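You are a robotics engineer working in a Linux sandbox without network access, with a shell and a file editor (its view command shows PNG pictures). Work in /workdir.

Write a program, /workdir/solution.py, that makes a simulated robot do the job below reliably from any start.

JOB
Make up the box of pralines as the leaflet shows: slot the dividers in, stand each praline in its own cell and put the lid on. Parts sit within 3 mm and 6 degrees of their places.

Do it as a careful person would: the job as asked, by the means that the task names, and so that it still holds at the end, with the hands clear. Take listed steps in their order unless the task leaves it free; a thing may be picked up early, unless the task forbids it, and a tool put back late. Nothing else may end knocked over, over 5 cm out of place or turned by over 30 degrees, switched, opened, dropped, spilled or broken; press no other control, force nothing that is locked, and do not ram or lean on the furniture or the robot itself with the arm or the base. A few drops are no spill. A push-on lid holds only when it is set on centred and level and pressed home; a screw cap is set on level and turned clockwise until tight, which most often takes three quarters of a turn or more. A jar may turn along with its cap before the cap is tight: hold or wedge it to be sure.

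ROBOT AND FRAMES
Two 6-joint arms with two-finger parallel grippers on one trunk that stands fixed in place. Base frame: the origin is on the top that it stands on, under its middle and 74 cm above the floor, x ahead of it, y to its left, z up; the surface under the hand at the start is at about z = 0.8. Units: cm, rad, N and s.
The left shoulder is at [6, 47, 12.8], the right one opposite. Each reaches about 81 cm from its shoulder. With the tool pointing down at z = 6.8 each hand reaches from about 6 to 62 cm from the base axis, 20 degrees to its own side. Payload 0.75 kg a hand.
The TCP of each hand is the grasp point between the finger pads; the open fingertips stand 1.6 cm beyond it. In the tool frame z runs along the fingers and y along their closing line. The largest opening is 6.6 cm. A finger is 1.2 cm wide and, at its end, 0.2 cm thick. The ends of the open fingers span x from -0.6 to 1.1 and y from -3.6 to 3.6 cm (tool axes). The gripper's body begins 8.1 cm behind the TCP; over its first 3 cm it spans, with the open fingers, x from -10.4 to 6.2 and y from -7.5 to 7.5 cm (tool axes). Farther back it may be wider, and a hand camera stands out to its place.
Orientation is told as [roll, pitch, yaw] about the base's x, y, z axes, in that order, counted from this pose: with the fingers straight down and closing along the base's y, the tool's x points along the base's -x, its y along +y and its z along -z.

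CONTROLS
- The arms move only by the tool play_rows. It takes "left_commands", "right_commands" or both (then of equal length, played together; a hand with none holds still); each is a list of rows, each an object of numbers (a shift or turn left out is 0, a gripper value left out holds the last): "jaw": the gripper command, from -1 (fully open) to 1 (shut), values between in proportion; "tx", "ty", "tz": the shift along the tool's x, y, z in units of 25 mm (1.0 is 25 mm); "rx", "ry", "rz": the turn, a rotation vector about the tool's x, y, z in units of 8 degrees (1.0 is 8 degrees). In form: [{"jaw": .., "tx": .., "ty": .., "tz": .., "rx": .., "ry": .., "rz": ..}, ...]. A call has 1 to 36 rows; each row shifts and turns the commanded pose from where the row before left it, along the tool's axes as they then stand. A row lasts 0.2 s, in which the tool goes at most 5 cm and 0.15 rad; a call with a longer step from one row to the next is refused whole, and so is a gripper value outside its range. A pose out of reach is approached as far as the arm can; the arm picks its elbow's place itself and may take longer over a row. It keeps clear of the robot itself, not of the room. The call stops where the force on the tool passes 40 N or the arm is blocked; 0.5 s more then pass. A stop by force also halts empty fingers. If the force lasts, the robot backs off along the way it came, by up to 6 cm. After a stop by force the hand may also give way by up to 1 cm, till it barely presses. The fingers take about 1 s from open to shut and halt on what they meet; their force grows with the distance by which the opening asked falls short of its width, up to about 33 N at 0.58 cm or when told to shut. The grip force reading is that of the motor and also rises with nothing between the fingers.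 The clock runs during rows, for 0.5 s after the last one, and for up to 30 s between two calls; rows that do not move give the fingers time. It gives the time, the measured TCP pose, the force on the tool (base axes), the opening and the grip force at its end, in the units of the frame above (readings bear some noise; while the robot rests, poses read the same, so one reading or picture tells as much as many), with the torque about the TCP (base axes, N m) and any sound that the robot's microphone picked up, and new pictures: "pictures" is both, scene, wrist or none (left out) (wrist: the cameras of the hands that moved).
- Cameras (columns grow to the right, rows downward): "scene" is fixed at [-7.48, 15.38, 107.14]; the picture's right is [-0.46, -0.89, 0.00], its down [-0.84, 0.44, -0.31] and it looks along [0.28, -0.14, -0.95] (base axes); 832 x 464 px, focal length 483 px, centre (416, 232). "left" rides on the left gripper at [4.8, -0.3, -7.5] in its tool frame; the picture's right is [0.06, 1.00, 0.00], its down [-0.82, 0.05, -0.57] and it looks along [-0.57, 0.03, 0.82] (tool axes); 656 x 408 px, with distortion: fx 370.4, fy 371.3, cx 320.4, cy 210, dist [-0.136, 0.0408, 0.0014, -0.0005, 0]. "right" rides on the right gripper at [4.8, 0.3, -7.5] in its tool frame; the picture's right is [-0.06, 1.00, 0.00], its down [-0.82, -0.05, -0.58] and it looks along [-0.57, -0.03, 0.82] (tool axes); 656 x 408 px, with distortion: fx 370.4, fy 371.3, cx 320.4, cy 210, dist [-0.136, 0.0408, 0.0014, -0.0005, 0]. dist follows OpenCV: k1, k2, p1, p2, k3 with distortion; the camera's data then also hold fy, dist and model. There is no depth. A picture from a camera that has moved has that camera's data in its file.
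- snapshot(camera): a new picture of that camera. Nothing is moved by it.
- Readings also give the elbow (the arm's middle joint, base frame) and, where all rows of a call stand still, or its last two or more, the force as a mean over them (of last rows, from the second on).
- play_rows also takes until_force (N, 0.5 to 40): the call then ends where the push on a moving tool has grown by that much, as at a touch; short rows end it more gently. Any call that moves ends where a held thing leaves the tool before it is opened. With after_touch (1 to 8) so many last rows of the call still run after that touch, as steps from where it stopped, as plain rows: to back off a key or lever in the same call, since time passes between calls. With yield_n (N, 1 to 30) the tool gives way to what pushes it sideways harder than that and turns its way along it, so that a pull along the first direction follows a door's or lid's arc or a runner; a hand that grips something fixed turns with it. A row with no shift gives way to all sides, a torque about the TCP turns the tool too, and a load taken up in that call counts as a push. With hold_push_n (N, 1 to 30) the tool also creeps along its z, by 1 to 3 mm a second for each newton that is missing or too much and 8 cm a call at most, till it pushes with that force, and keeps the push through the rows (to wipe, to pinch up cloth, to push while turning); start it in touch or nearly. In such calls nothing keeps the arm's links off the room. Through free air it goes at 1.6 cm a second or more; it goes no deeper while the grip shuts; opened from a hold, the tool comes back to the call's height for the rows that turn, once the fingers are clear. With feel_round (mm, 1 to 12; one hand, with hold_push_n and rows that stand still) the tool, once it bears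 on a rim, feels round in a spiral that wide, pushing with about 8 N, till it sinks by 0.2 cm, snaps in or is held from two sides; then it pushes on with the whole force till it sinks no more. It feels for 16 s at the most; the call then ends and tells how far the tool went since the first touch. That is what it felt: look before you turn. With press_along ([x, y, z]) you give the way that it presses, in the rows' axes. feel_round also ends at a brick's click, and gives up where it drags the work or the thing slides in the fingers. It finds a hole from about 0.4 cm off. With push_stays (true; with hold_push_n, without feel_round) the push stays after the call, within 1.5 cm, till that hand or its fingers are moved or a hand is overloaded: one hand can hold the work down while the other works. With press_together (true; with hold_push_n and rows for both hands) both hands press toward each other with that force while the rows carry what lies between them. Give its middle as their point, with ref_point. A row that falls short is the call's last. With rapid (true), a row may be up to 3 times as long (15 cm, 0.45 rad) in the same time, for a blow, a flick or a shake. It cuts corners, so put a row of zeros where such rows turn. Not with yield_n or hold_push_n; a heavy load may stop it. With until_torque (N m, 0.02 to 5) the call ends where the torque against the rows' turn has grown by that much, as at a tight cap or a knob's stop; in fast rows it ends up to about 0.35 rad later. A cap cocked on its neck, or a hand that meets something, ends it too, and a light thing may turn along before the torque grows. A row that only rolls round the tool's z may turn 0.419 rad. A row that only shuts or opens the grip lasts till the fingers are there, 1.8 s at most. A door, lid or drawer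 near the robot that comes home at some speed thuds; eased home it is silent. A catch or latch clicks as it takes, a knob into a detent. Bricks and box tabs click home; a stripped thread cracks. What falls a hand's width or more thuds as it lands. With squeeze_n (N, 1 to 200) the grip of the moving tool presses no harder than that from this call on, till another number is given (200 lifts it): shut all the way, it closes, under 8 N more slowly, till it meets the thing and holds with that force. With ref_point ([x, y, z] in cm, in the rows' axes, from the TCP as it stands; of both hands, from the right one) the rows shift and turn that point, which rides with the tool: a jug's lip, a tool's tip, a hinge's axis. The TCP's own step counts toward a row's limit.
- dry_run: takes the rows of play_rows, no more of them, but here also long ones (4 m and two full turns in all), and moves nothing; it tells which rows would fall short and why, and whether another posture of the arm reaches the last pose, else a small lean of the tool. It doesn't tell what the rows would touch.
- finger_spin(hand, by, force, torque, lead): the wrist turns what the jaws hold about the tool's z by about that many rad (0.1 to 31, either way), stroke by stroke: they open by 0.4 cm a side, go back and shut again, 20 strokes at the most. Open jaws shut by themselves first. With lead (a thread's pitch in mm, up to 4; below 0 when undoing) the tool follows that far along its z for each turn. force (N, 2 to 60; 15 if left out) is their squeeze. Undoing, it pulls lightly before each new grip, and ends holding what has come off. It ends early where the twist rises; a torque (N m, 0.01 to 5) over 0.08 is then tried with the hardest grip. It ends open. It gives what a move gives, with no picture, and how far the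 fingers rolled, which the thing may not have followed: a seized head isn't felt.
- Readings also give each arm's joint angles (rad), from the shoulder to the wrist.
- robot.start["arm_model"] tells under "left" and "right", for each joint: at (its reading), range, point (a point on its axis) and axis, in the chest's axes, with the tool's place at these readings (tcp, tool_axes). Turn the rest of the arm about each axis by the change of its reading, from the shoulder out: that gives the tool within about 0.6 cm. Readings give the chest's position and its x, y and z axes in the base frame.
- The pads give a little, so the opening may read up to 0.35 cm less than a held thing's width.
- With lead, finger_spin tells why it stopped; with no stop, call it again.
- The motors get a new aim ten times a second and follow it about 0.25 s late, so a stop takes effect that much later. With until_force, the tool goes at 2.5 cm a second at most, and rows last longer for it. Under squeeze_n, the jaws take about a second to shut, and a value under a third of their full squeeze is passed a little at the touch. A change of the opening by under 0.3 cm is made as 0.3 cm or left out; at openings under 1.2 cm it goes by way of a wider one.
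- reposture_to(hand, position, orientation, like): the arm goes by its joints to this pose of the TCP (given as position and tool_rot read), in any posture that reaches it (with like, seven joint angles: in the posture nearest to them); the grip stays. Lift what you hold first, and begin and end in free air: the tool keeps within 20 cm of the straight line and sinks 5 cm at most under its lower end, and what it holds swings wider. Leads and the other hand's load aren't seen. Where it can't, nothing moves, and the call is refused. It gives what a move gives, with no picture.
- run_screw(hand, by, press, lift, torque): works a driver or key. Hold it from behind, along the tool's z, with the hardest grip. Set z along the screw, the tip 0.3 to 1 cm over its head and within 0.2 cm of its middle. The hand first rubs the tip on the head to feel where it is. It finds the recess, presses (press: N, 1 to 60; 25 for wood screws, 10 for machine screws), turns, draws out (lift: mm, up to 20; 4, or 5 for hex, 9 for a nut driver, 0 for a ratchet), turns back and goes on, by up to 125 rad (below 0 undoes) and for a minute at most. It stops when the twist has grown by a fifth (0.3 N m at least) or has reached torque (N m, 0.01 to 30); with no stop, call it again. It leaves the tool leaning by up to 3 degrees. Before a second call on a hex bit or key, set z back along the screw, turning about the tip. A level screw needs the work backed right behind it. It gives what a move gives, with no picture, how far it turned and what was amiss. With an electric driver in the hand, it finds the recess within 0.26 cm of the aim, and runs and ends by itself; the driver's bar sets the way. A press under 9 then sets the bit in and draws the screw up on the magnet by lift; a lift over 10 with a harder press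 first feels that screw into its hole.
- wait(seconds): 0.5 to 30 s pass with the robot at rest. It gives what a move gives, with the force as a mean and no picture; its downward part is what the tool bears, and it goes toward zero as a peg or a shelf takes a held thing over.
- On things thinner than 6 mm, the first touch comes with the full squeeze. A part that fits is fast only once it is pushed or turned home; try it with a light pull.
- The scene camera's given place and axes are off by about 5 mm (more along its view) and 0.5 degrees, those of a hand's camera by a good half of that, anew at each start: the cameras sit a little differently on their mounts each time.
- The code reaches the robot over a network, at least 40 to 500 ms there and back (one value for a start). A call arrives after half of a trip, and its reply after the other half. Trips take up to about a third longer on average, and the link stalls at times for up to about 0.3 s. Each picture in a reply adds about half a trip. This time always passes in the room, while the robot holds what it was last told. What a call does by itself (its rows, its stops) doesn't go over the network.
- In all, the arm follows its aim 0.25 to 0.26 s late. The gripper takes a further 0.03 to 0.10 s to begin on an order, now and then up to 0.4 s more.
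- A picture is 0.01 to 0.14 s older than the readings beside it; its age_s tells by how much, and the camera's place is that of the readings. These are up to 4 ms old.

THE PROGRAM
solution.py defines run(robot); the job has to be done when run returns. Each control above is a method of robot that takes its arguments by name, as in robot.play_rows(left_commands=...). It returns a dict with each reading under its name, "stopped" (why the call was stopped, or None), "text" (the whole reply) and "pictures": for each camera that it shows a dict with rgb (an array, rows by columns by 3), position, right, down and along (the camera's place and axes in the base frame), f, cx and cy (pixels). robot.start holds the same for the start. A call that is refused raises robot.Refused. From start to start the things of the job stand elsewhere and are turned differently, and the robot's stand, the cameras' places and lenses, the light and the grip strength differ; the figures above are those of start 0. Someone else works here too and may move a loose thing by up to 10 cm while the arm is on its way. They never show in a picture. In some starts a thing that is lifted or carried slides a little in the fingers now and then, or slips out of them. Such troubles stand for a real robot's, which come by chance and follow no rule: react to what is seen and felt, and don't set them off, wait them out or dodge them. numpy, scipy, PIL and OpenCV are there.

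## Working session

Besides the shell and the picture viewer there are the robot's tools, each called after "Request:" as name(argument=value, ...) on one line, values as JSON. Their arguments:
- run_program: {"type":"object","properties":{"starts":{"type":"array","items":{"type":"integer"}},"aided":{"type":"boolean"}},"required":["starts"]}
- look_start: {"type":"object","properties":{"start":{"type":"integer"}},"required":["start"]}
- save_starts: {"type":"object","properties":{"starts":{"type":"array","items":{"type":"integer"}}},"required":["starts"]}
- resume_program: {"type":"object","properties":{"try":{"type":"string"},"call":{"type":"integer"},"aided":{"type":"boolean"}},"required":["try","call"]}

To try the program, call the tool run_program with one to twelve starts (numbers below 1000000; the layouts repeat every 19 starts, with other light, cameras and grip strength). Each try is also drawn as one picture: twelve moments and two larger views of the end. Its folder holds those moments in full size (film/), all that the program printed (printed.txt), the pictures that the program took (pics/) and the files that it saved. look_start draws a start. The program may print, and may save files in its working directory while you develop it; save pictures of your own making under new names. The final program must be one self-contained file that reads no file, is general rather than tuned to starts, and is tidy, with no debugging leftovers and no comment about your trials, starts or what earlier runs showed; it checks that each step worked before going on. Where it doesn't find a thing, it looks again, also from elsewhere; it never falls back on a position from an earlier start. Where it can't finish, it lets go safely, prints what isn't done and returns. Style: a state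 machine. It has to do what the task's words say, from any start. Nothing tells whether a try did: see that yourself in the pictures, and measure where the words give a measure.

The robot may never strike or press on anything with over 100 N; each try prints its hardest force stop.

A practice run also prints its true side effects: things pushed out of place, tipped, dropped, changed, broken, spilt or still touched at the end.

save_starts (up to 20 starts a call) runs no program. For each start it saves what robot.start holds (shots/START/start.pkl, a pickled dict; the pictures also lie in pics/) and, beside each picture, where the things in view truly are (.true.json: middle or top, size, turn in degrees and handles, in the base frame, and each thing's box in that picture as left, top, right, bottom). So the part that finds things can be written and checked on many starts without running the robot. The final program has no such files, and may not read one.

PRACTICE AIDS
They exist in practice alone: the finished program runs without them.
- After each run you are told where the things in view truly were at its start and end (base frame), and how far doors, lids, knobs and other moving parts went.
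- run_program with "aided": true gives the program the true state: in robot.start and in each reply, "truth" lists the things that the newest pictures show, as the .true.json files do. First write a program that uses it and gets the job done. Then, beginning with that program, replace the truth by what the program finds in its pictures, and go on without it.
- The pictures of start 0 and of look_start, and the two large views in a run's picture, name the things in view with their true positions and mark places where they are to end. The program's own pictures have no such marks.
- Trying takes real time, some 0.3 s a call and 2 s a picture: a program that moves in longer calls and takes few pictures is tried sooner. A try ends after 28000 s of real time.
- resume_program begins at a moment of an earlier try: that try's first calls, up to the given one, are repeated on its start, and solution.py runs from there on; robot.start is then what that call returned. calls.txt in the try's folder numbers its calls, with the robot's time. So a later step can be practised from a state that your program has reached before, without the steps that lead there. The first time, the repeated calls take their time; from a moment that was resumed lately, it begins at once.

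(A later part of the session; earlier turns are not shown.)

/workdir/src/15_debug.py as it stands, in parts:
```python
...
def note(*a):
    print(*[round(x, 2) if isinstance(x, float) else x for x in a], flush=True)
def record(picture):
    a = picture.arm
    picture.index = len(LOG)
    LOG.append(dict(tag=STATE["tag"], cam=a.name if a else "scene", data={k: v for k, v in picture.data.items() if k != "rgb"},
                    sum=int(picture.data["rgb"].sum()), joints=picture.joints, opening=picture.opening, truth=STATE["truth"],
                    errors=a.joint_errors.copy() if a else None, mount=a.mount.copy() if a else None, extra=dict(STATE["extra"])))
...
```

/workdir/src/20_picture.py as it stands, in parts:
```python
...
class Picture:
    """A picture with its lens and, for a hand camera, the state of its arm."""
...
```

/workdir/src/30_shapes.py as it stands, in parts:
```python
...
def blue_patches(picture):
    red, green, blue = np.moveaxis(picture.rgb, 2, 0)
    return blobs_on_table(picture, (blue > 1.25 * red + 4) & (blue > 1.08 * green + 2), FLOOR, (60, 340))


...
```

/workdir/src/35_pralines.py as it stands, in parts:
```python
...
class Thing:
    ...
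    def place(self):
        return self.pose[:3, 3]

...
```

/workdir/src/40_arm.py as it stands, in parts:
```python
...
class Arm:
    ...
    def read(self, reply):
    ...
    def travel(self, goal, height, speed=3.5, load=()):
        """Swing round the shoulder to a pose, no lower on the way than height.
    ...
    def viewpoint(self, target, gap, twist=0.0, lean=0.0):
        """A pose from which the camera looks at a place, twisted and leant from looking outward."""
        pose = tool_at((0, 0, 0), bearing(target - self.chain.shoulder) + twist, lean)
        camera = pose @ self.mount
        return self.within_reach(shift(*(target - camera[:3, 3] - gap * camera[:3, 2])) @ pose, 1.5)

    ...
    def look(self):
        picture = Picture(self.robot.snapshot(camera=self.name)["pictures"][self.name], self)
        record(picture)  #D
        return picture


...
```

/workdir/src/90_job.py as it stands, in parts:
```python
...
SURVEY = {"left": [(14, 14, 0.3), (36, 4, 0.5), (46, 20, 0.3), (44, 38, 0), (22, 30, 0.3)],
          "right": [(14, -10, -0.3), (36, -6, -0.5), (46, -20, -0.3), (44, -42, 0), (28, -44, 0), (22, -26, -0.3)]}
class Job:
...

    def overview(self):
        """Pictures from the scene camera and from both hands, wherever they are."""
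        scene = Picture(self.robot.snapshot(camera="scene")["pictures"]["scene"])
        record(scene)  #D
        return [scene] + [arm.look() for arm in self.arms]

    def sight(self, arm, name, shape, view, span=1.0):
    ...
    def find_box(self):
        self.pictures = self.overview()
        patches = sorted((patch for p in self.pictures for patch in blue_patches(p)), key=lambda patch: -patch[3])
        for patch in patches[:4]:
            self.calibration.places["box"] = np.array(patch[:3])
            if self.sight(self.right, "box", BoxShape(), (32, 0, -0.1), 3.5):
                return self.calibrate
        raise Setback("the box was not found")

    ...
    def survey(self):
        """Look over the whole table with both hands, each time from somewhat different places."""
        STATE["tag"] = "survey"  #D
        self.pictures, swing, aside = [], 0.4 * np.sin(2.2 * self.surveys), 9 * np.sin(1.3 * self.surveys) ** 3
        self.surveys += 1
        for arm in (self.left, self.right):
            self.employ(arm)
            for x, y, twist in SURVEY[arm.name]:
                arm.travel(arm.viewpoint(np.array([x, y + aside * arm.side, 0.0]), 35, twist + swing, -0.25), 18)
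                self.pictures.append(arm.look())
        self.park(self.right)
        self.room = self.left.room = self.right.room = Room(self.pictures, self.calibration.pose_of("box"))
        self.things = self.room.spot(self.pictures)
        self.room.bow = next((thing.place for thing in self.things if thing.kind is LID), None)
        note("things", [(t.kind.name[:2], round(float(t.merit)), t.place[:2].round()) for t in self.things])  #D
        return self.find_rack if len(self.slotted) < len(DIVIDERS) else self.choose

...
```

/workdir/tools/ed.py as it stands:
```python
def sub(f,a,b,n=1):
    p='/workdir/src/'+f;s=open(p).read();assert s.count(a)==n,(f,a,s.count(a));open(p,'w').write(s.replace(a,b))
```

```bash
cd /workdir && sed -n 270,315p src/90_job.py; cat src/50_calibration.py src/15_debug.py; grep -n "def blue_patches" -B3 -A40 src/*.py | cut -d- -f3- | head -90
```

```text
        return pictures

    def confirm(self, pictures, spotted):
        """The loose things that are truly where some were spotted."""
        found = [search_body(pictures, thing.kind, self.room.guesses(thing)) for thing in spotted]
        note("  confirm", pictures[0].index, [(t.kind.name[:2], round(float(t.merit), 1), t.place, round(np.degrees(tilt_of(t.pose)))) for t in found])  #D
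        return surest([thing for thing in found if thing.merit * thing.colour_share(pictures) > 0.7 * thing.kind.least_merit
                       and thing.place[2] > 0.6 and all(np.linalg.norm(thing.place - other.place) > 1.5 for other in self.seated())])

    def plan_move(self, arms):
        others = [other for other in self.things if distance(other.place, self.thing.place) > 2.2]
        planner = Planner(self.room, self.arms, self.thing, others)
        return best_plan(plan for arm in arms for plan in planner.plans(arm, self.free_seats(self.thing.kind)))

    def choose(self):
        """Check the box wherever there is doubt; else pick what to fetch next, in the leaflet's order."""
        if not self.lid_fell and (self.unchecked or not self.box_checked):
            return self.check_cell if self.unchecked else self.check_box
        kind = LID if self.lid_fell else next(kind for kind in PRALINES + [LID] if self.free_seats(kind))
        self.thing = max((thing for thing in self.things if thing.kind is kind), key=lambda thing: thing.merit, default=None)
        if self.thing is None:
            self.thing, self.box_checked = Thing(kind, np.eye(4)), kind is LID
            raise Setback(f"no {kind.name} is in sight", self.survey)
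        return self.inspect

    def inspect(self):
        """Look at the chosen thing from close by, and plan its move."""
        kind, place = self.thing.kind, self.thing.place
        STATE["tag"] = f"inspect {kind.name}"  #D
        self.things = [thing for thing in self.things if thing is not self.thing]
        rough = self.plan_move(self.arms)
        if rough is None:
            raise Setback(f"a {kind.name} is out of reach", self.choose)
        arm = rough.arm
        pictures = self.study(place, 12 if kind is LID else 7, arm)
        spotted = [thing for thing in self.room.spot(pictures, self.seated()) if thing.kind is kind or not self.room.at_box(thing.place)]
        near = [thing for thing in spotted if distance(thing.place, place) < 6]
        if not any(thing.kind is kind and distance(thing.place, place) < 0.8 for thing in near):
            near.append(Thing(kind, shift(*place)))
        near = self.confirm(pictures, near)
        note("  expected", place)  #D
        self.thing = min((thing for thing in near if thing.kind is kind), key=lambda thing: distance(thing.place, place), default=None)
        if self.thing is None:
            self.thing = Thing(kind, shift(*place))
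            arm.travel(arm.viewpoint(place, 32, 0, -0.25), 8.5)
            self.things = distinct([thing for thing in self.room.spot([arm.look()]) if distance(thing.place, place) > 2] + self.things)
# ---------------------------------------------------------------- calibration

class Calibration:
    """Joint errors of the arms and places of the fixed things, from sightings by the hand cameras."""

    def __init__(self, arms):
        self.arms = arms
        self.places = {}
        self.sightings = []

    def pose_of(self, name):
        return on_table(*self.places[name])

    def add(self, name, picture, fit):
        chain, joints, thing = picture.arm.chain, picture.joints + picture.arm.joint_errors, self.pose_of(name)
        slides, turns = chain.jacobian(joints).reshape(2, 3, 6)
        slides = slides + np.cross(turns.T, thing[:3, 3] - chain.pose(joints)[:3, 3]).T
        play = 0.0015 * np.r_[thing[:3, :3].T @ slides, thing[:3, :3].T @ turns]
        spread = np.linalg.inv(fit.information) + play @ play.T + np.diag(np.repeat([0.03, 0.001], 3) ** 2)
        self.sightings.append((name, picture.arm, picture.joints, fit.pose, np.linalg.inv(np.linalg.cholesky(spread))))
        self.solve()

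    def solve(self):
        names = list(self.places)
        reaches = [arm.chain.jacobian(arm.chain.home)[:3] for arm in self.arms]

        def unpack(values):
            return dict(zip(self.arms, values[:12].reshape(2, 6))), dict(zip(names, values[12:].reshape(-1, 3)))

        def misses(values):
            errors, places = unpack(values)
            rows = [values[:12] / 0.045, (values[12:] - start[12:]) / 100]
            rows += [reach @ errors[arm] / 0.7 for arm, reach in zip(self.arms, reaches)]
            for name, arm, joints, seen, weight in self.sightings:
                camera = arm.chain.pose(joints + errors[arm]) @ arm.mount
                rows.append(weight @ to_vector(invert(camera @ seen) @ on_table(*places[name])))
            return np.concatenate(rows)

        start = np.concatenate([arm.joint_errors for arm in self.arms] + [self.places[name] for name in names])
        result = least_squares(misses, start, jac=lambda v: numeric_jacobian(misses, v), x_scale="jac",
                               loss="soft_l1", f_scale=2.5, max_nfev=20, ftol=1e-4)
        errors, self.places = unpack(result.x)
        self.residual = result.fun[18 + 3 * len(names):].reshape(-1, 6)  #D
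        for arm in self.arms:
            arm.joint_errors = errors[arm]
import pickle, time
np.set_printoptions(suppress=True, linewidth=200, precision=2)
LOG = []
LAGS = []
STATE = dict(tag="", truth=None, extra={})
def note(*a):
    print(*[round(x, 2) if isinstance(x, float) else x for x in a], flush=True)
def record(picture):
    a = picture.arm
    picture.index = len(LOG)
    LOG.append(dict(tag=STATE["tag"], cam=a.name if a else "scene", data={k: v for k, v in picture.data.items() if k != "rgb"},
                    sum=int(picture.data["rgb"].sum()), joints=picture.joints, opening=picture.opening, truth=STATE["truth"],
                    errors=a.joint_errors.copy() if a else None, mount=a.mount.copy() if a else None, extra=dict(STATE["extra"])))
class Spy:
    def __init__(s, robot):
        s.robot = robot; s.start = robot.start; s.Refused = robot.Refused; s.calls = 0; s.clock = 0; STATE['spy'] = s
    def __getattr__(s, name):
        def call(**k):
            r = getattr(s.robot, name)(**k); s.calls += 1
            if r.get("truth"): STATE["truth"] = r["truth"]
            s.clock = r.get("clock", s.clock)
            return r
        return call
    def save(s):
        pickle.dump(({k: v for k, v in s.start.items() if k != "pictures"}, LOG), open("log.pkl", "wb")); pickle.dump(LAGS, open("lags.pkl", "wb"))
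def mm(v): return np.asarray(v) * np.repeat([10, 57.3], 3)
def saving(run):
    def wrapped(robot):
        try: run(robot)
        finally:
            STATE["spy"].save(); note("calls", STATE["spy"].calls, "clock", STATE["spy"].clock); print(" " * 3000)
    return wrapped
PEEK, DROPS, STOP_AT, MAX_CALLS, HARD = False, 0, 99, 9000, False
def hard_squeeze(job, arm):
    if HARD and not STATE.get("hard"):
        STATE["hard"] = f = {21: 200, 26: 16}.get(round(job.room.box[0, 3] / 5 - 0.2) * 5 + 1, 11)
        arm.squeeze(f); arm.play([{}] * 5); note("  HARD", f, arm.opening, arm.grip_force); arm.squeeze(2.5)
def peek(arm, label):
    if PEEK and STATE["truth"] is not None:
        tag = STATE["tag"]; STATE["tag"] = f"peek {label} {tag}"; arm.look(); STATE["tag"] = tag
def test_drop(job, arm, rise, height, load):
    rng = STATE.setdefault("rng", np.random.default_rng(int(abs(job.robot.start["left_position"][0]) * 1000)))
    if not DROPS or not job.holds() or not job.plan.cell or rng.random() > (0.5 if len(load) else DROPS) or STATE.get("dropped", 0) >= 5 + bool(len(load)) or STATE.get("lid dropped"): return
    STATE["dropped"] = STATE.get("dropped", 0) + 1; STATE["lid dropped"] = bool(len(load))
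    a, b = arm.pose, shift(z=rise) @ job.plan.goal @ job.grip
    share = rng.choice([1, 1, rng.uniform(0.3, 1)])
    polar = arm.chain.to_polar(a) * (1 - share) + share * arm.chain.to_polar(b); polar[2] = max(polar[2], height)
    arm.travel(job.room.make_way(shift(*rng.uniform(-1.5, 1.5, 2)) @ arm.chain.from_polar(polar), load), height, 2.2, load)
    note("  TEST DROP", job.thing.kind.name, float(share), arm.pose[:3, 3])
    arm.open_to(WIDEST)
    return found


src/30_shapes.py:208:def blue_patches(picture):
    red, green, blue = np.moveaxis(picture.rgb, 2, 0)
    return blobs_on_table(picture, (blue > 1.25 * red + 4) & (blue > 1.08 * green + 2), FLOOR, (60, 340))


def wooden_patches(picture):
    red, green, blue = np.moveaxis(picture.rgb, 2, 0)
    return blobs_on_table(picture, (red > 1.12 * green) & (red > 1.7 * blue + 5) & (green > blue), 1.5, (70, 260))
```

```bash
cd /workdir && cat src/10_geometry.py src/20_picture.py; ls runs | tail -12
```

```text
"""Make up a box of pralines: slot the dividers in, fill the cells and put the lid on.

Lengths are in cm and angles in rad. A pose is a 4 x 4 matrix in the base frame.
"""
from dataclasses import dataclass
from itertools import product

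import cv2
import numpy as np
from scipy.ndimage import map_coordinates
from scipy.optimize import least_squares
from scipy.spatial.transform import Rotation


class Setback(Exception):
    """A step did not work. The job goes on from the given state, or else tries the same one again."""

    def __init__(self, reason, state=None):
        super().__init__(reason)
        self.state = state


# ---------------------------------------------------------------- geometry

UP = np.array([0.0, 0.0, 1.0])
POINTING_DOWN = np.diag([-1.0, 1.0, -1.0, 1.0])


def shift(x=0.0, y=0.0, z=0.0):
    pose = np.eye(4)
    pose[:3, 3] = x, y, z
    return pose


def turn(x=0.0, y=0.0, z=0.0):
    """The pose that turns by a rotation vector."""
    pose = np.eye(4)
    pose[:3, :3] = cv2.Rodrigues(np.array([x, y, z], float))[0]
    return pose


def to_pose(vector):
    return shift(*vector[:3]) @ turn(*vector[3:])


def to_vector(pose):
    return np.r_[pose[:3, 3], Rotation.from_matrix(pose[:3, :3]).as_rotvec()]


def invert(pose):
    inverse = np.eye(4)
    inverse[:3, :3] = pose[:3, :3].T
    inverse[:3, 3] = -pose[:3, 3] @ pose[:3, :3]
    return inverse


def apply(pose, points):
    return np.asarray(points, float) @ pose[:3, :3].T + pose[:3, 3]


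def difference(goal, pose):
    """The shift and turn, in base axes, that lead from pose to goal."""
    return np.r_[goal[:3, 3] - pose[:3, 3], Rotation.from_matrix(goal[:3, :3] @ pose[:3, :3].T).as_rotvec()]


def nudge(pose, change):
    """The pose shifted, and turned about its own origin, in base axes."""
    moved = turn(*change[3:]) @ pose
    moved[:3, 3] = pose[:3, 3] + change[:3]
    return moved


def on_table(x, y, yaw):
    return shift(x, y) @ turn(z=yaw)


def tool_at(place, yaw=0.0, lean=0.0):
    """A tool pose that points down; a lean swings its fingers the way that its camera looks."""
    return shift(*place) @ turn(z=yaw) @ turn(y=-lean) @ POINTING_DOWN


def bearing(vector):
    return np.arctan2(vector[1], vector[0])


def wrap(angle, period=2 * np.pi):
    return (angle + period / 2) % period - period / 2


def unit(vectors):
    return vectors / (np.linalg.norm(vectors, axis=-1, keepdims=True) + 1e-12)


def lattice(*spans):
    """All points of a grid about the origin, from a half width and a step for each axis."""
    return np.array(list(product(*(step * np.arange(-round(half / step), round(half / step) + 1) for half, step in spans))))


def distance(a, b):
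    """The distance between two places as seen from above."""
    return float(np.hypot(a[0] - b[0], a[1] - b[1]))
# ---------------------------------------------------------------- pictures

FINGER_OUTLINE = np.array([(-0.38, 0, 1.55), (-0.38, 0.03, 1.2), (-2.9, 0.74, -5.8), (-2.9, 6.5, -5.8),
                           (1.75, 6.5, -3.6), (1.75, 2.4, -3.5), (0.85, 0.35, 1.3), (0.8, 0, 1.6)])
FINGER_EDGES = np.array([[(-0.380, 0.030, 1.2), (-1.899, 0.456, -3.0)],
                         [(1.485, 1.813, -2.16), (0.807, 0.343, 1.2)],
                         [(0.28, -0.006, 1.558), (-0.28, -0.004, 1.533)]])

MAP_STEP = 0.25
MAP = np.stack(np.meshgrid(np.arange(-10, 70, MAP_STEP), np.arange(-66, 66, MAP_STEP), 0, indexing="ij"), -1)[:, :, 0]


def sample(channel, pixels):
    where = [pixels[..., 1].ravel(), pixels[..., 0].ravel()]
    return map_coordinates(channel, where, order=1, mode="nearest").reshape(pixels.shape[:-1])


class Picture:
    """A picture with its lens and, for a hand camera, the state of its arm."""

    def __init__(self, data, arm=None):
        self.rgb = cv2.GaussianBlur(data["rgb"].astype(np.float32), (0, 0), 0.7)
        self.tones = np.sqrt(self.rgb + 5)
        self.size = np.array(self.rgb.shape[1::-1])
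        self.focal = np.array([data["f"], data.get("fy", data["f"])])
        self.centre = np.array([data["cx"], data["cy"]]) - 0.5
        self.distortion = np.array(data.get("dist", np.zeros(5)), float)
        self.given_pose = shift(*data["position"])
        self.given_pose[:3, :3] = Rotation.from_matrix(np.c_[data["right"], data["down"], data["along"]]).as_matrix()
        self.arm, self.box, self.correction = arm, None, np.eye(4)
        self.data = data  #D
        self.joints = arm.joints.copy() if arm else None
        self.opening = arm.opening if arm else None
        self.clear = self.clear_view()

    @property
    def pose(self):
        """Where the camera stood, by the newest calibration."""
        if self.arm is None:
            return self.given_pose
        return self.correction @ self.arm.chain.pose(self.joints + self.arm.joint_errors) @ self.arm.mount

    def anchor(self, seen, box):
        """Correct the camera's pose so that the box, seen at one pose, comes to be at the other."""
        self.box, self.correction = box, box @ invert(seen)

    def project(self, points):
        """Pixels of points given in the camera's frame."""
        x, y = np.moveaxis(np.clip(points[..., :2] / np.maximum(points[..., 2:], 0.1), -1.4, 1.4), -1, 0)
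        k1, k2, p1, p2, k3 = self.distortion
        r = x * x + y * y
        gain = 1 + r * (k1 + r * (k2 + r * k3))
        bent = [x * gain + 2 * p1 * x * y + p2 * (r + 2 * x * x), y * gain + p1 * (r + 2 * y * y) + 2 * p2 * x * y]
        return np.stack(bent, -1) * self.focal + self.centre

    def rays(self, pixels):
        """Rays through pixels, in the camera's frame."""
        pixels = np.asarray(pixels, float)
        rays = np.concatenate([(pixels - self.centre) / self.focal, np.ones(pixels.shape[:-1] + (1,))], -1)
        for _ in range(6):
            rays[..., :2] += (pixels - self.project(rays)) / self.focal
        return rays

    def pixels(self, places):
        return self.project(apply(invert(self.pose), places))

    def places(self, pixels, height):
        """Where the rays through pixels meet a level plane."""
        pose = self.pose
        rays = self.rays(pixels) @ pose[:3, :3].T
        return pose[:3, 3] + rays * ((height - pose[2, 3]) / np.minimum(rays[..., 2:], -0.05))

    def from_above(self, height):
        """The picture drawn on the map of the table at a height, and where it shows that."""
        pixels = self.pixels(MAP + height * UP).astype(np.float32)
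        return cv2.remap(self.rgb, pixels, None, cv2.INTER_LINEAR), cv2.remap(self.clear, pixels, None, cv2.INTER_LINEAR) > 0.5

    def edge_normals(self, points, directions):
        pixels = self.project(points)
        along = unit(self.project(points + 0.01 * directions) - pixels)
        return pixels, np.c_[-along[:, 1], along[:, 0]]

    def clear_view(self):
        """A mask that is 1 wherever neither the fingers nor the picture's border are near."""
        mask = np.zeros(self.rgb.shape[:2], np.uint8)
        mask[2:-2, 2:-2] = 1
        if self.arm:
            outline = np.linspace(FINGER_OUTLINE, np.roll(FINGER_OUTLINE, -1, 0), 10, axis=1).reshape(-1, 3)
            for side in (1, -1):
                finger = (outline + [0, self.opening / 2, 0]) * [1, side, 1]
                cv2.fillPoly(mask, [self.project(apply(invert(self.arm.mount), finger)).round().astype(np.int32)], 0)
        return cv2.erode(mask, np.ones((7, 7), np.uint8)).astype(np.float32)


def seek_edges(channel, pixels, normals, reach):
    """Find the nearest strong rise of a channel along each normal; give its pixel and a weight."""
    steps = np.arange(-reach - 1, reach + 1.01, 0.5)
    profile = sample(channel, pixels[:, None] + steps[None, :, None] * normals[:, None])
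    rise, steps = profile[:, 2:] - profile[:, :-2], steps[1:-1]
    peaks = np.zeros(rise.shape, bool)
    peaks[:, 1:-1] = (rise[:, 1:-1] >= rise[:, 2:]) & (rise[:, 1:-1] > rise[:, :-2])
    merit = peaks * np.sqrt(np.maximum(rise, 0)) * np.exp(-0.5 * (steps / reach) ** 2)
    best, rows = np.clip(merit.argmax(1), 1, len(steps) - 2), np.arange(len(pixels))
    before, peak, after = (rise[rows, best + k] for k in (-1, 0, 1))
    offset = steps[best] + 0.5 * np.clip(0.5 * (before - after) / np.minimum(before - 2 * peak + after, -1e-6), -1, 1)
    weights = np.where((merit.max(1) > 0) & (peak > 3), np.minimum(peak / 12, 1), 0)
    return pixels + offset[:, None] * normals, weights


@dataclass
class Fit:
    """A thing's pose in the camera's frame, and how well its edges agree with the picture."""
    pose: np.ndarray
    information: np.ndarray
    agreeing: int
    share: float


def match_edges(picture, channel, edges, pose, slides, turns):
    """The pose, among slides and turns in the thing's own frame, at which its edges best match the picture."""
    points, directions = edges
    if len(points) < 6:
        return pose
    soft = cv2.GaussianBlur(channel, (0, 0), 1.2)
    slopes = np.dstack([cv2.Sobel(soft, cv2.CV_32F, 1, 0), cv2.Sobel(soft, cv2.CV_32F, 0, 1)])
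    slopes *= (picture.clear / (np.linalg.norm(slopes, axis=2) + 25))[..., None]
    slides, trials = slides @ pose[:3, :3].T, []
    for trial in (pose @ turned for turned in turns):
        seen = apply(trial, points)
        normals = picture.edge_normals(seen, directions @ trial[:3, :3].T)[1]
        pixels = np.clip(picture.project((seen + slides[:, None]).astype(np.float32)).round().astype(int), 0, picture.size - 1)
        match = (slopes[pixels[..., 1], pixels[..., 0]] * normals).sum((1, 2))
        trials.append((match.max(), shift(*slides[match.argmax()]) @ trial))
    return max(trials, key=lambda trial: trial[0])[1]


def fit_edges(picture, channel, edges_at, pose, leeway, reaches):
    """Move a pose, within its leeway along and about its own axes, until the edges lie on the picture's.

    edges_at(pose) gives points on the edges and directions that have the brighter side on their right.
    """
    start, prior = pose, np.diag(np.asarray(leeway, float) ** -2)
    for count, reach in enumerate(np.repeat(reaches, 2)):
        if count % 4 == 0:
            points, directions = edges_at(pose)
            if len(points) < 6:
                return Fit(start, prior, 0, 0.0)
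        pixels, normals = picture.edge_normals(apply(pose, points), directions @ pose[:3, :3].T)
        found, strength = seek_edges(channel, pixels, normals, reach)
        for _ in range(3):
            seen = apply(pose, points)
            pixels = picture.project(seen)
            slope = 1e4 * ((picture.project(seen + 1e-4 * pose[:3, :3].T[:, None]) - pixels) * normals).sum(2).T
            jacobian = np.c_[slope, np.cross(points, slope)]
            misses = ((found - pixels) * normals).sum(1)
            weights = strength / (1 + (misses / (0.2 * reach)) ** 2)
            information = jacobian.T @ (jacobian * weights[:, None]) + prior
            pull = jacobian.T @ (weights * misses) - prior @ to_vector(invert(start) @ pose)
            pose = pose @ to_pose(np.linalg.solve(information, pull))
    agree = (strength > 0) & (np.abs(misses) < 1)
    return Fit(pose, information, int(agree.sum()), float(agree.mean()))


def fit_mount(pictures, mount):
    """Find where the camera truly sits on the hand from the outlines of the fingers."""
    points = np.concatenate([np.linspace(*edge, count) for edge, count in zip(FINGER_EDGES, (24, 18, 6))])
    directions = np.repeat(FINGER_EDGES[:, 1] - FINGER_EDGES[:, 0], (24, 18, 6), 0)
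    directions = np.r_[directions, directions * [-1, 1, -1]]
    outlines = [np.concatenate([(points + [0, p.opening / 2, 0]) * [1, side, 1] for side in (1, -1)]) for p in pictures]
    greys = [p.rgb.mean(2) for p in pictures]
    shifts = np.array(list(product(np.arange(-0.9, 0.91, 0.1), repeat=3)))
    contrast = np.zeros(len(shifts))
    for picture, outline, grey in zip(pictures, outlines, greys):
        soft = np.log(cv2.GaussianBlur(grey, (0, 0), 2) + 10)
        normals = picture.edge_normals(apply(invert(mount), outline), directions @ mount[:3, :3])[1]
        pixels = picture.project(apply(invert(mount), outline - shifts[:, None]))
        contrast += (sample(soft, pixels + 3 * normals) - sample(soft, pixels - 3 * normals)).mean(1)
    change = np.r_[shifts[contrast.argmax()], 0, 0, 0]
    for reach in (10, 6, 4, 3, 2):
        view, targets = invert(nudge(mount, change)), []
        for picture, outline, grey in zip(pictures, outlines, greys):
            pixels, normals = picture.edge_normals(apply(view, outline), directions @ view[:3, :3].T)
            found, weights = seek_edges(grey, pixels, normals, reach)
            targets.append((found, normals * (weights * ((pixels > 3) & (pixels < picture.size - 4)).all(1))[:, None]))

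        def misses(change):
            view = invert(nudge(mount, change))
            rows = [((found - picture.project(apply(view, outline))) * normals).sum(1)
                    for picture, outline, (found, normals) in zip(pictures, outlines, targets)]
            return np.concatenate(rows + [change / np.repeat([0.6, 0.005], 3)])

        change = least_squares(misses, change, loss="cauchy", f_scale=0.2 * reach, x_scale="jac",
                               jac=lambda c: numeric_jacobian(misses, c), max_nfev=8).x
    return nudge(mount, change)


def numeric_jacobian(function, values, step=1e-4):
    base = function(values)
    return np.stack([(function(values + step * e) - base) / step for e in np.eye(len(values))], 1)
025_start139
025_start158
025_start49
026_start190
026_start191
026_start192
026_start193
026_start194
026_start195
026_start198
026_start199
026_start201
```

```bash
cd /workdir && head -30 runs/026_start199/printed.txt; ls runs/026_start199/pics | head -12; sed -n 185,215p src/30_shapes.py; sed -n 258,272p src/90_job.py; cat tools/ed.py
```

```text
STATE set_up_cameras 0 0
STATE find_box 10 15.9
Setback: the box was not found
STATE find_box 13 15.9
Setback: the box was not found
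STATE find_box 16 15.9
Setback: the box was not found
STATE find_box 19 15.9
Setback: the box was not found
STATE find_box 22 15.9
Setback: the box was not found
STATE find_box 25 15.9
Setback: the box was not found
STATE find_box 28 15.9
Setback: the box was not found
STATE find_box 31 15.9
Setback: the box was not found
STATE find_box 34 15.9
Setback: the box was not found
STATE find_box 37 15.9
Setback: the box was not found
STATE find_box 40 15.9
Setback: the box was not found
STATE find_box 43 15.9
Setback: the box was not found
STATE find_box 46 15.9
Setback: the box was not found
STATE find_box 49 15.9
Setback: the box was not found
STATE find_box 52 15.9
000_left.json
000_left.png
000_right.json
000_right.png
000_scene.json
000_scene.png
002_left.json
002_left.png
005_left.json
005_left.png
009_right.json
009_right.png
        if fit.share < 0.88:
            start = match_edges(picture, gold, edges_at(seen), seen, lattice((0, 1), (span, 0.1), (span, 0.1)),
                                [turn(x=pitch) for pitch, in lattice((0.2 * span, 0.02))])
            fit = max(fit, fit_edges(picture, gold, edges_at, start, leeway, reaches), key=lambda fit: fit.share)
    fit.pose = invert(box) @ fit.pose
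    return fit


def blobs_on_table(picture, mask, height, areas):
    """Middle, yaw of the short side and area of each patch of a mask whose size on the table fits."""
    mask = cv2.morphologyEx((mask * picture.clear).astype(np.uint8), cv2.MORPH_OPEN, np.ones((3, 3), np.uint8))
    mask = cv2.morphologyEx(mask, cv2.MORPH_CLOSE, np.ones((7, 7), np.uint8))
    found = []
    for contour in cv2.findContours(mask, cv2.RETR_EXTERNAL, cv2.CHAIN_APPROX_SIMPLE)[0]:
        if cv2.contourArea(contour) > 400:
            outline = picture.places(contour[:, 0], height)[:, :2].astype(np.float32)
            middle, sides, angle = cv2.minAreaRect(outline)
            area = cv2.contourArea(outline)
            if areas[0] < area < areas[1] and max(sides) < 26:
                found.append((*middle, wrap(np.radians(angle) + (sides[0] > sides[1]) * np.pi / 2, np.pi), area))
    return found


def blue_patches(picture):
    red, green, blue = np.moveaxis(picture.rgb, 2, 0)
    return blobs_on_table(picture, (blue > 1.25 * red + 4) & (blue > 1.08 * green + 2), FLOOR, (60, 340))


def wooden_patches(picture):
    red, green, blue = np.moveaxis(picture.rgb, 2, 0)
    return blobs_on_table(picture, (red > 1.12 * green) & (red > 1.7 * blue + 5) & (green > blue), 1.5, (70, 260))
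            chosen.append((np.linalg.norm(rays[:, None] - rays[chosen], axis=2).min(1).clip(0, 0.45) - costs).argmax())
        return [views[k][0] for k in chosen]

    def study(self, place, back=7, arm=None):
        """Three pictures of a place from close by, with the hand last used unless the other is much nearer."""
        arm = arm or min(self.arms, key=lambda arm: distance(arm.chain.shoulder, place) - 20 * (arm is self.at_work))
        self.employ(arm)
        arm.open_to(WIDEST)
        pictures = []
        for view in self.close_views(arm, place, back):
            arm.travel(view, 8.5 + 3 * self.lid_fell)
            pictures.append(self.look_at(arm, place))
        return pictures

    def confirm(self, pictures, spotted):
def sub(f,a,b,n=1):
    p='/workdir/src/'+f;s=open(p).read();assert s.count(a)==n,(f,a,s.count(a));open(p,'w').write(s.replace(a,b))
```

View /workdir/runs/026_start199/pics/000_scene.png

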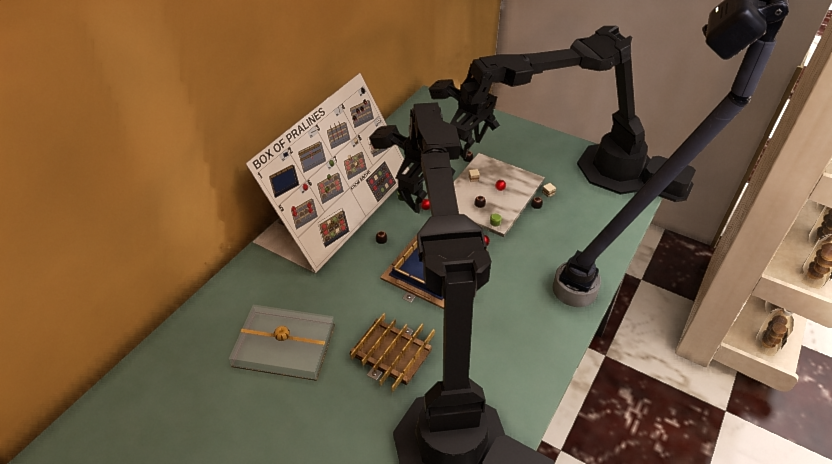

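```bash
cd /workdir && cat > /tmp/e.py <<'EOF'
exec(open('tools/ed.py').read())
sub('90_job.py','''    def overview(self):
        """Pictures from the scene camera and from both hands, wherever they are."""
        scene = Picture(self.robot.snapshot(camera="scene")["pictures"]["scene"])
        record(scene)  #D
        return [scene] + [arm.look() for arm in self.arms]
''','''    def glance(self, arm, x, y, twist=0.0):
        """A picture of a place on the table and of all around it, from high up."""
        arm.travel(arm.viewpoint(np.array([x, y, 0.0]), 35, twist, -0.25), 18)
        return arm.look()
''')
sub('90_job.py','''        self.pictures = self.overview()
        patches = sorted((patch for p in self.pictures for patch in blue_patches(p)), key=lambda patch: -patch[3])
        for patch in patches[:4]:
''','''        """Look for the box with the scene camera and with the right hand, each time from another place."""
        scene = Picture(self.robot.snapshot(camera="scene")["pictures"]["scene"])
        record(scene)  #D
        away, angle = min(self.setbacks, 3), 2.4 * self.setbacks
        nearer = self.glance(self.right, 27 + 3 * away * np.cos(angle), 3 + 6 * away * np.sin(angle))
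        for patch in sorted(blue_patches(nearer) + blue_patches(scene), key=lambda patch: -patch[3])[:4]:
            note("patch", np.array(patch))  #D
''')
sub('90_job.py','''            for x, y, twist in SURVEY[arm.name]:
                arm.travel(arm.viewpoint(np.array([x, y + aside * arm.side, 0.0]), 35, twist + swing, -0.25), 18)
                self.pictures.append(arm.look())
''','''            self.pictures += [self.glance(arm, x, y + aside * arm.side, twist + swing) for x, y, twist in SURVEY[arm.name]]
''')
EOF
python /tmp/e.py; cat src/70_planning.py; grep -n "self.pictures" src/90_job.py
```

```text
# ---------------------------------------------------------------- planning

LEANS = np.radians(np.arange(-18, 28, 9))
TIPPING_LEANS = np.radians(np.arange(-36, 43, 6))
GOOD_TURN = np.radians(65)  # a lying praline that is turned by less and not stood up may roll back
GRIP_PLAYS = (2.0, 1.2, 0.6)  # how much wider than a thing the fingers may come down on it


@dataclass(eq=False)
class Plan:
    """An arm's way to move a thing: the tool's pose in the thing's frame, and the pose in which the thing is to end."""
    cost: float
    arm: Arm
    grip: np.ndarray
    opening: float
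    goal: np.ndarray
    cell: tuple = None


def cheapest(options):
    return min(options, key=lambda option: option[0], default=(np.inf, None, None))


class Planner:
    """Plans the next move of a thing: to a seat if it can, else upright or nearer by way of the table."""

    def __init__(self, room, arms, thing, others):
        self.room, self.arms, self.thing, self.others = room, arms, thing, others
        self.standing = thing.kind is LID or tilt_of(thing.pose) < UPRIGHT
        self.astray = thing.kind is not LID and room.at_box(thing.place)

    def strain(self, arm, tool):
        """How awkward a pose is for an arm; infinite where it cannot work."""
        if not (arm.chain.reaches(shift(z=3) @ tool) and arm.chain.reaches(tool) and self.room.is_clear(tool)):
            return np.inf
        return np.sum((arm.chain.to_polar(tool)[3:] / [0.3, 0.3, 1.6]) ** 2) + 0.7 * max(0, 3.5 - arm.chain.slack(tool))

    def crowding(self, tool, opening):
        return 30 * max(0, 0.7 - self.room.finger_room(tool, opening, self.others)) ** 2

    def tool_on(self, place, yaw, lean):
        """The tool with its fingertips on the thing if its middle is at a place."""
        kind = self.thing.kind
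        if self.standing:
            return tool_at(place + (kind.grip_height - kind.body.height / 2) * UP, yaw, lean) @ invert(TIPS)
        return tool_at(place, yaw, lean) @ shift(z=0.4) @ invert(TIPS)

    def fitted(self, tool):
        """How the fingers best fit round the thing, as cost, tool pose and opening; in the box they may have to stay high."""
        width, options = self.thing.kind.body.width(self.thing.pose, tool[:3, 1]), []
        for play in GRIP_PLAYS:
            rise = self.room.least_rise(shift(z=-0.1) @ tool, width + play) if self.astray else 0
            raised = shift(z=rise) @ tool
            options.append((self.crowding(raised, width + play) + 1.2 * (2 - play) ** 2 + 150 * rise ** 2, raised, width + play))
        return cheapest(options)

    def grips(self, arm, lean):
        """The best grip at a lean for each way in which the thing then tilts, as cost, tool pose, opening and that tilt."""
        pose, found = self.thing.pose, {}
        step = np.pi / 12 if self.thing.kind in ROUND else np.pi / 2
        for yaw in bearing(pose[:3, 0] if self.standing else pose[:3, 2]) + np.arange(0, 2 * np.pi, step):
            tool = self.tool_on(self.thing.place, yaw, lean)
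            strain = self.strain(arm, tool)
            if np.isfinite(strain):
                ahead, aside, upward = pose[:3, 2] @ turn(z=yaw)[:3, :3]
                tilt = 0 if self.standing else np.arctan2(ahead, upward) if abs(aside) < 0.3 else np.nan
                cost, tool, opening = self.fitted(tool)
                cost += strain + (0 if self.standing else 150 if self.astray else 3) * abs(aside)
                found.setdefault(str(np.sign(tilt)), []).append((cost, tool, opening, tilt))
        return [cheapest(options) for options in found.values()]

    def onto_seat(self, arm, tool, seats):
        """The best way to take the thing from a grip to one of some seats, as cost, its pose there and the cell."""
        kind, grip, options = self.thing.kind, invert(self.thing.pose) @ tool, []
        facing = turn(z=np.pi / 2 - bearing(tool[:3, 1])) @ self.thing.pose if kind in ROUND else np.eye(4)
        facing[:3, 3] = 0
        for (cell, seat), eighth in product(seats.items(), range(0, 8, 4 if kind is LID else 1 if kind in ROUND else 2)):
            goal = seat @ turn(z=eighth * np.pi / 4) @ facing
            far_side = 6 - arm.side * np.clip(seat[1, 3] - self.room.box[1, 3], -6, 6)
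            options.append((self.strain(arm, shift(z=0.5) @ goal @ grip) + 0.3 * (eighth % 2 == 0) + 0.08 * far_side, goal, cell))
        return cheapest(options)

    def resting_places(self, arm, seats):
        """The few free places on the table from which the thing is best taken on, each with a cost."""
        def stretch(other, places):
            return np.maximum(np.linalg.norm((places - other.chain.shoulder)[..., :2], axis=-1) - 52, 0) ** 2 / 25

        places, room = self.room.free_places(self.others)
        costs = 0.03 * np.linalg.norm(places - self.thing.place, axis=1)
        if self.standing:
            ends = np.array([seat[:3, 3] for seat in seats.values()])
            costs += 1.5 * np.maximum(4.5 - room, 0) + stretch(arm, places)
            costs += np.min([stretch(other, places) + stretch(other, ends).min() for other in self.arms], 0)
        else:
            costs += 0.7 * np.maximum(11 - room, 0) + (np.linalg.norm((places - arm.chain.shoulder)[:, :2], axis=1) - 37) ** 2 / 30
        chosen = []
        for _ in range(10):
            chosen.append((costs.min(), places[costs.argmin()]))
            costs = np.where(np.linalg.norm(places - chosen[-1][1], axis=1) < 3.5, np.inf, costs)
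        return chosen

    def onto_table(self, arm, lean, places):
        """The best way to end with a lean at one of some places, with room for a further turn, as cost, place and yaw."""
        options = []
        for (cost, place), yaw in product(places, np.arange(0, 2 * np.pi, np.pi / 6)):
            if cost < cheapest(options)[0]:
                tool = self.tool_on(place + 1.3 * UP, yaw, lean)
                cost += self.strain(arm, tool)
                for roll in (-1.5, 1.5) if tilt_of(self.thing.pose) > 1.4 and np.isfinite(cost) else ():
                    again = self.tool_on(place + 1.3 * UP + roll * turn(z=yaw)[:3, 0], yaw, lean - np.copysign(GOOD_TURN, lean))
                    cost += min(15, self.strain(arm, again)) / 2
                options.append((cost + self.crowding(tool, 3.9) if np.isfinite(cost) else cost, place, yaw))
        return cheapest(options)

    def work_left(self, goal):
        """The cost of the tilt that the thing still has at a goal."""
        tilt = 0 if self.standing else tilt_of(goal)
        return 30 * tilt + 20 * (tilt > 0.45 and tilt_of(self.thing.pose) - tilt < GOOD_TURN - 0.02)

    def plans(self, arm, seats):
        thing, places, ends = self.thing, None, {}
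        for lean in LEANS if self.standing else TIPPING_LEANS:
            for cost, tool, opening, tilt in self.grips(arm, lean):
                grip = invert(thing.pose) @ tool
                if self.standing and not self.astray:
                    more, goal, cell = self.onto_seat(arm, tool, seats)
                    yield Plan(cost + more, arm, grip, opening, goal, cell)
                    if more < 3 or thing.kind is LID:
                        continue
                places = places or self.resting_places(arm, seats)
                for end in [lean] if self.standing or np.isnan(tilt) else TIPPING_LEANS:
                    if end not in ends:
                        ends[end] = self.onto_table(arm, end, places)
                    more, place, yaw = ends[end]
                    if np.isfinite(more):
                        goal = tool_at((0, 0, 0), yaw, end) @ invert(grip)
                        goal[:3, 3] = place + thing.kind.body.rest_height(goal) * UP
                        yield Plan(cost + more + 4 + self.work_left(goal), arm, grip, opening, goal)

    def pinches(self, arm, across, opening):
        """Grips on the thing where it stands that close along a bearing."""
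        for side, lean in product((-1, 1), LEANS):
            tool = self.tool_on(self.thing.place, across + side * np.pi / 2, lean)
            yield Plan(self.strain(arm, tool), arm, invert(self.thing.pose) @ tool, opening, self.thing.pose)


def best_plan(plans):
    return min((plan for plan in plans if np.isfinite(plan.cost)), key=lambda plan: plan.cost, default=None)
17:        self.room = self.pictures = self.thing = self.plan = self.grip = self.lid_home = self.at_work = None
95:        self.pictures, swing, aside = [], 0.4 * np.sin(2.2 * self.surveys), 9 * np.sin(1.3 * self.surveys) ** 3
99:            self.pictures += [self.glance(arm, x, y + aside * arm.side, twist + swing) for x, y, twist in SURVEY[arm.name]]
101:        self.room = self.left.room = self.right.room = Room(self.pictures, self.calibration.pose_of("box"))
102:        self.things = self.room.spot(self.pictures)
109:        patches = [patch for p in self.pictures for patch in wooden_patches(p) if distance(patch, box) > 15]
```

```bash
cd /workdir && grep -n -B6 -A8 "out of reach" runs/026_start195/printed.txt | cut -c1-400; grep "^things" runs/026_start195/printed.txt | cut -c1-1200
```

```text
432-  locate box 163 0.87 110 [-0.2   0.54  0.08]
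433-  locate box 164 0.93 142 [-0.16  1.33  0.67]
434-  locate box 165 0.89 217 [-0.44  0.29 -0.01]
435-  CELL layered praline (-4.0, -2.0) 165 12.05 [-0.61 -0.43  1.4   0.    0.   -0.35] [12.05 12.94  0.91]
436-STATE choose 590 1387.1
437-STATE inspect 590 1387.1
438:Setback: a layered praline is out of reach
439-STATE choose 590 1387.1
440-STATE inspect 590 1387.1
441-  confirm 166 [('la', 11.1, array([ 33.1 , -51.95,   1.3 ]), 0)]
442-  expected [ 33.17 -51.94   1.3 ]
443-  plan right 1.08 (4.0, 2.0) [34.93 -3.11  2.34] open 4.34 [0.] [array([ 0.  , -0.  ,  1.13]), array([-0.06,  0.02, 33.64])]
444-STATE take 598 1412.1
445-  before 169 10.23 [ 0.16 -0.36 -0.1  -0.   -0.04 -0.28]
446-  approach 2 [-0.02  0.24 -0.3   0.02  0.04 -0.08]
things [('la', 50, array([ 33., -52.])), ('la', 39, array([ 22., -19.])), ('li', 39, array([45., 25.])), ('da', 39, array([ 44., -24.])), ('da', 38, array([ 39., -50.])), ('da', 38, array([ 49., -21.])), ('da', 35, array([ 33., -34.])), ('pi', 32, array([ 18., -29.])), ('pi', 28, array([ 50., -10.])), ('ch', 15, array([ 27., -29.])), ('ch', 15, array([ 34., -26.])), ('ch', 15, array([ 27., -49.])), ('ch', 14, array([ 46., -43.])), ('li', 5, array([ 35., -11.])), ('da', 3, array([30., 18.]))]
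```

```bash
cd /workdir && ls runs/026_start193; grep -E "CELL pist|AUDIT pist" runs/026_start193/printed.txt
```

```text
calls.txt
film
film.png
lags.pkl
log.pkl
pics
printed.txt
solution.py
  CELL pistachio praline (-4.0, 2.0) 141 8.72 [ 0.06 -0.58  2.26  0.    0.    0.  ] [8.72 8.82 0.48]
  CELL pistachio praline (4.0, -2.0) 149 7.84 [ 1.68 -0.74  2.12  0.    0.    0.  ] [7.84 7.84 0.49]
  AUDIT pistachio praline (-4.0, 2.0) 170 8.07 [ 0.15 -0.25  2.77  0.    0.    0.  ] [8.07 8.15 0.81]
  AUDIT pistachio praline (4.0, -2.0) 170 6.82 [1.22 1.84 2.58 0.   0.   0.  ] [6.82 7.02 1.62]
```

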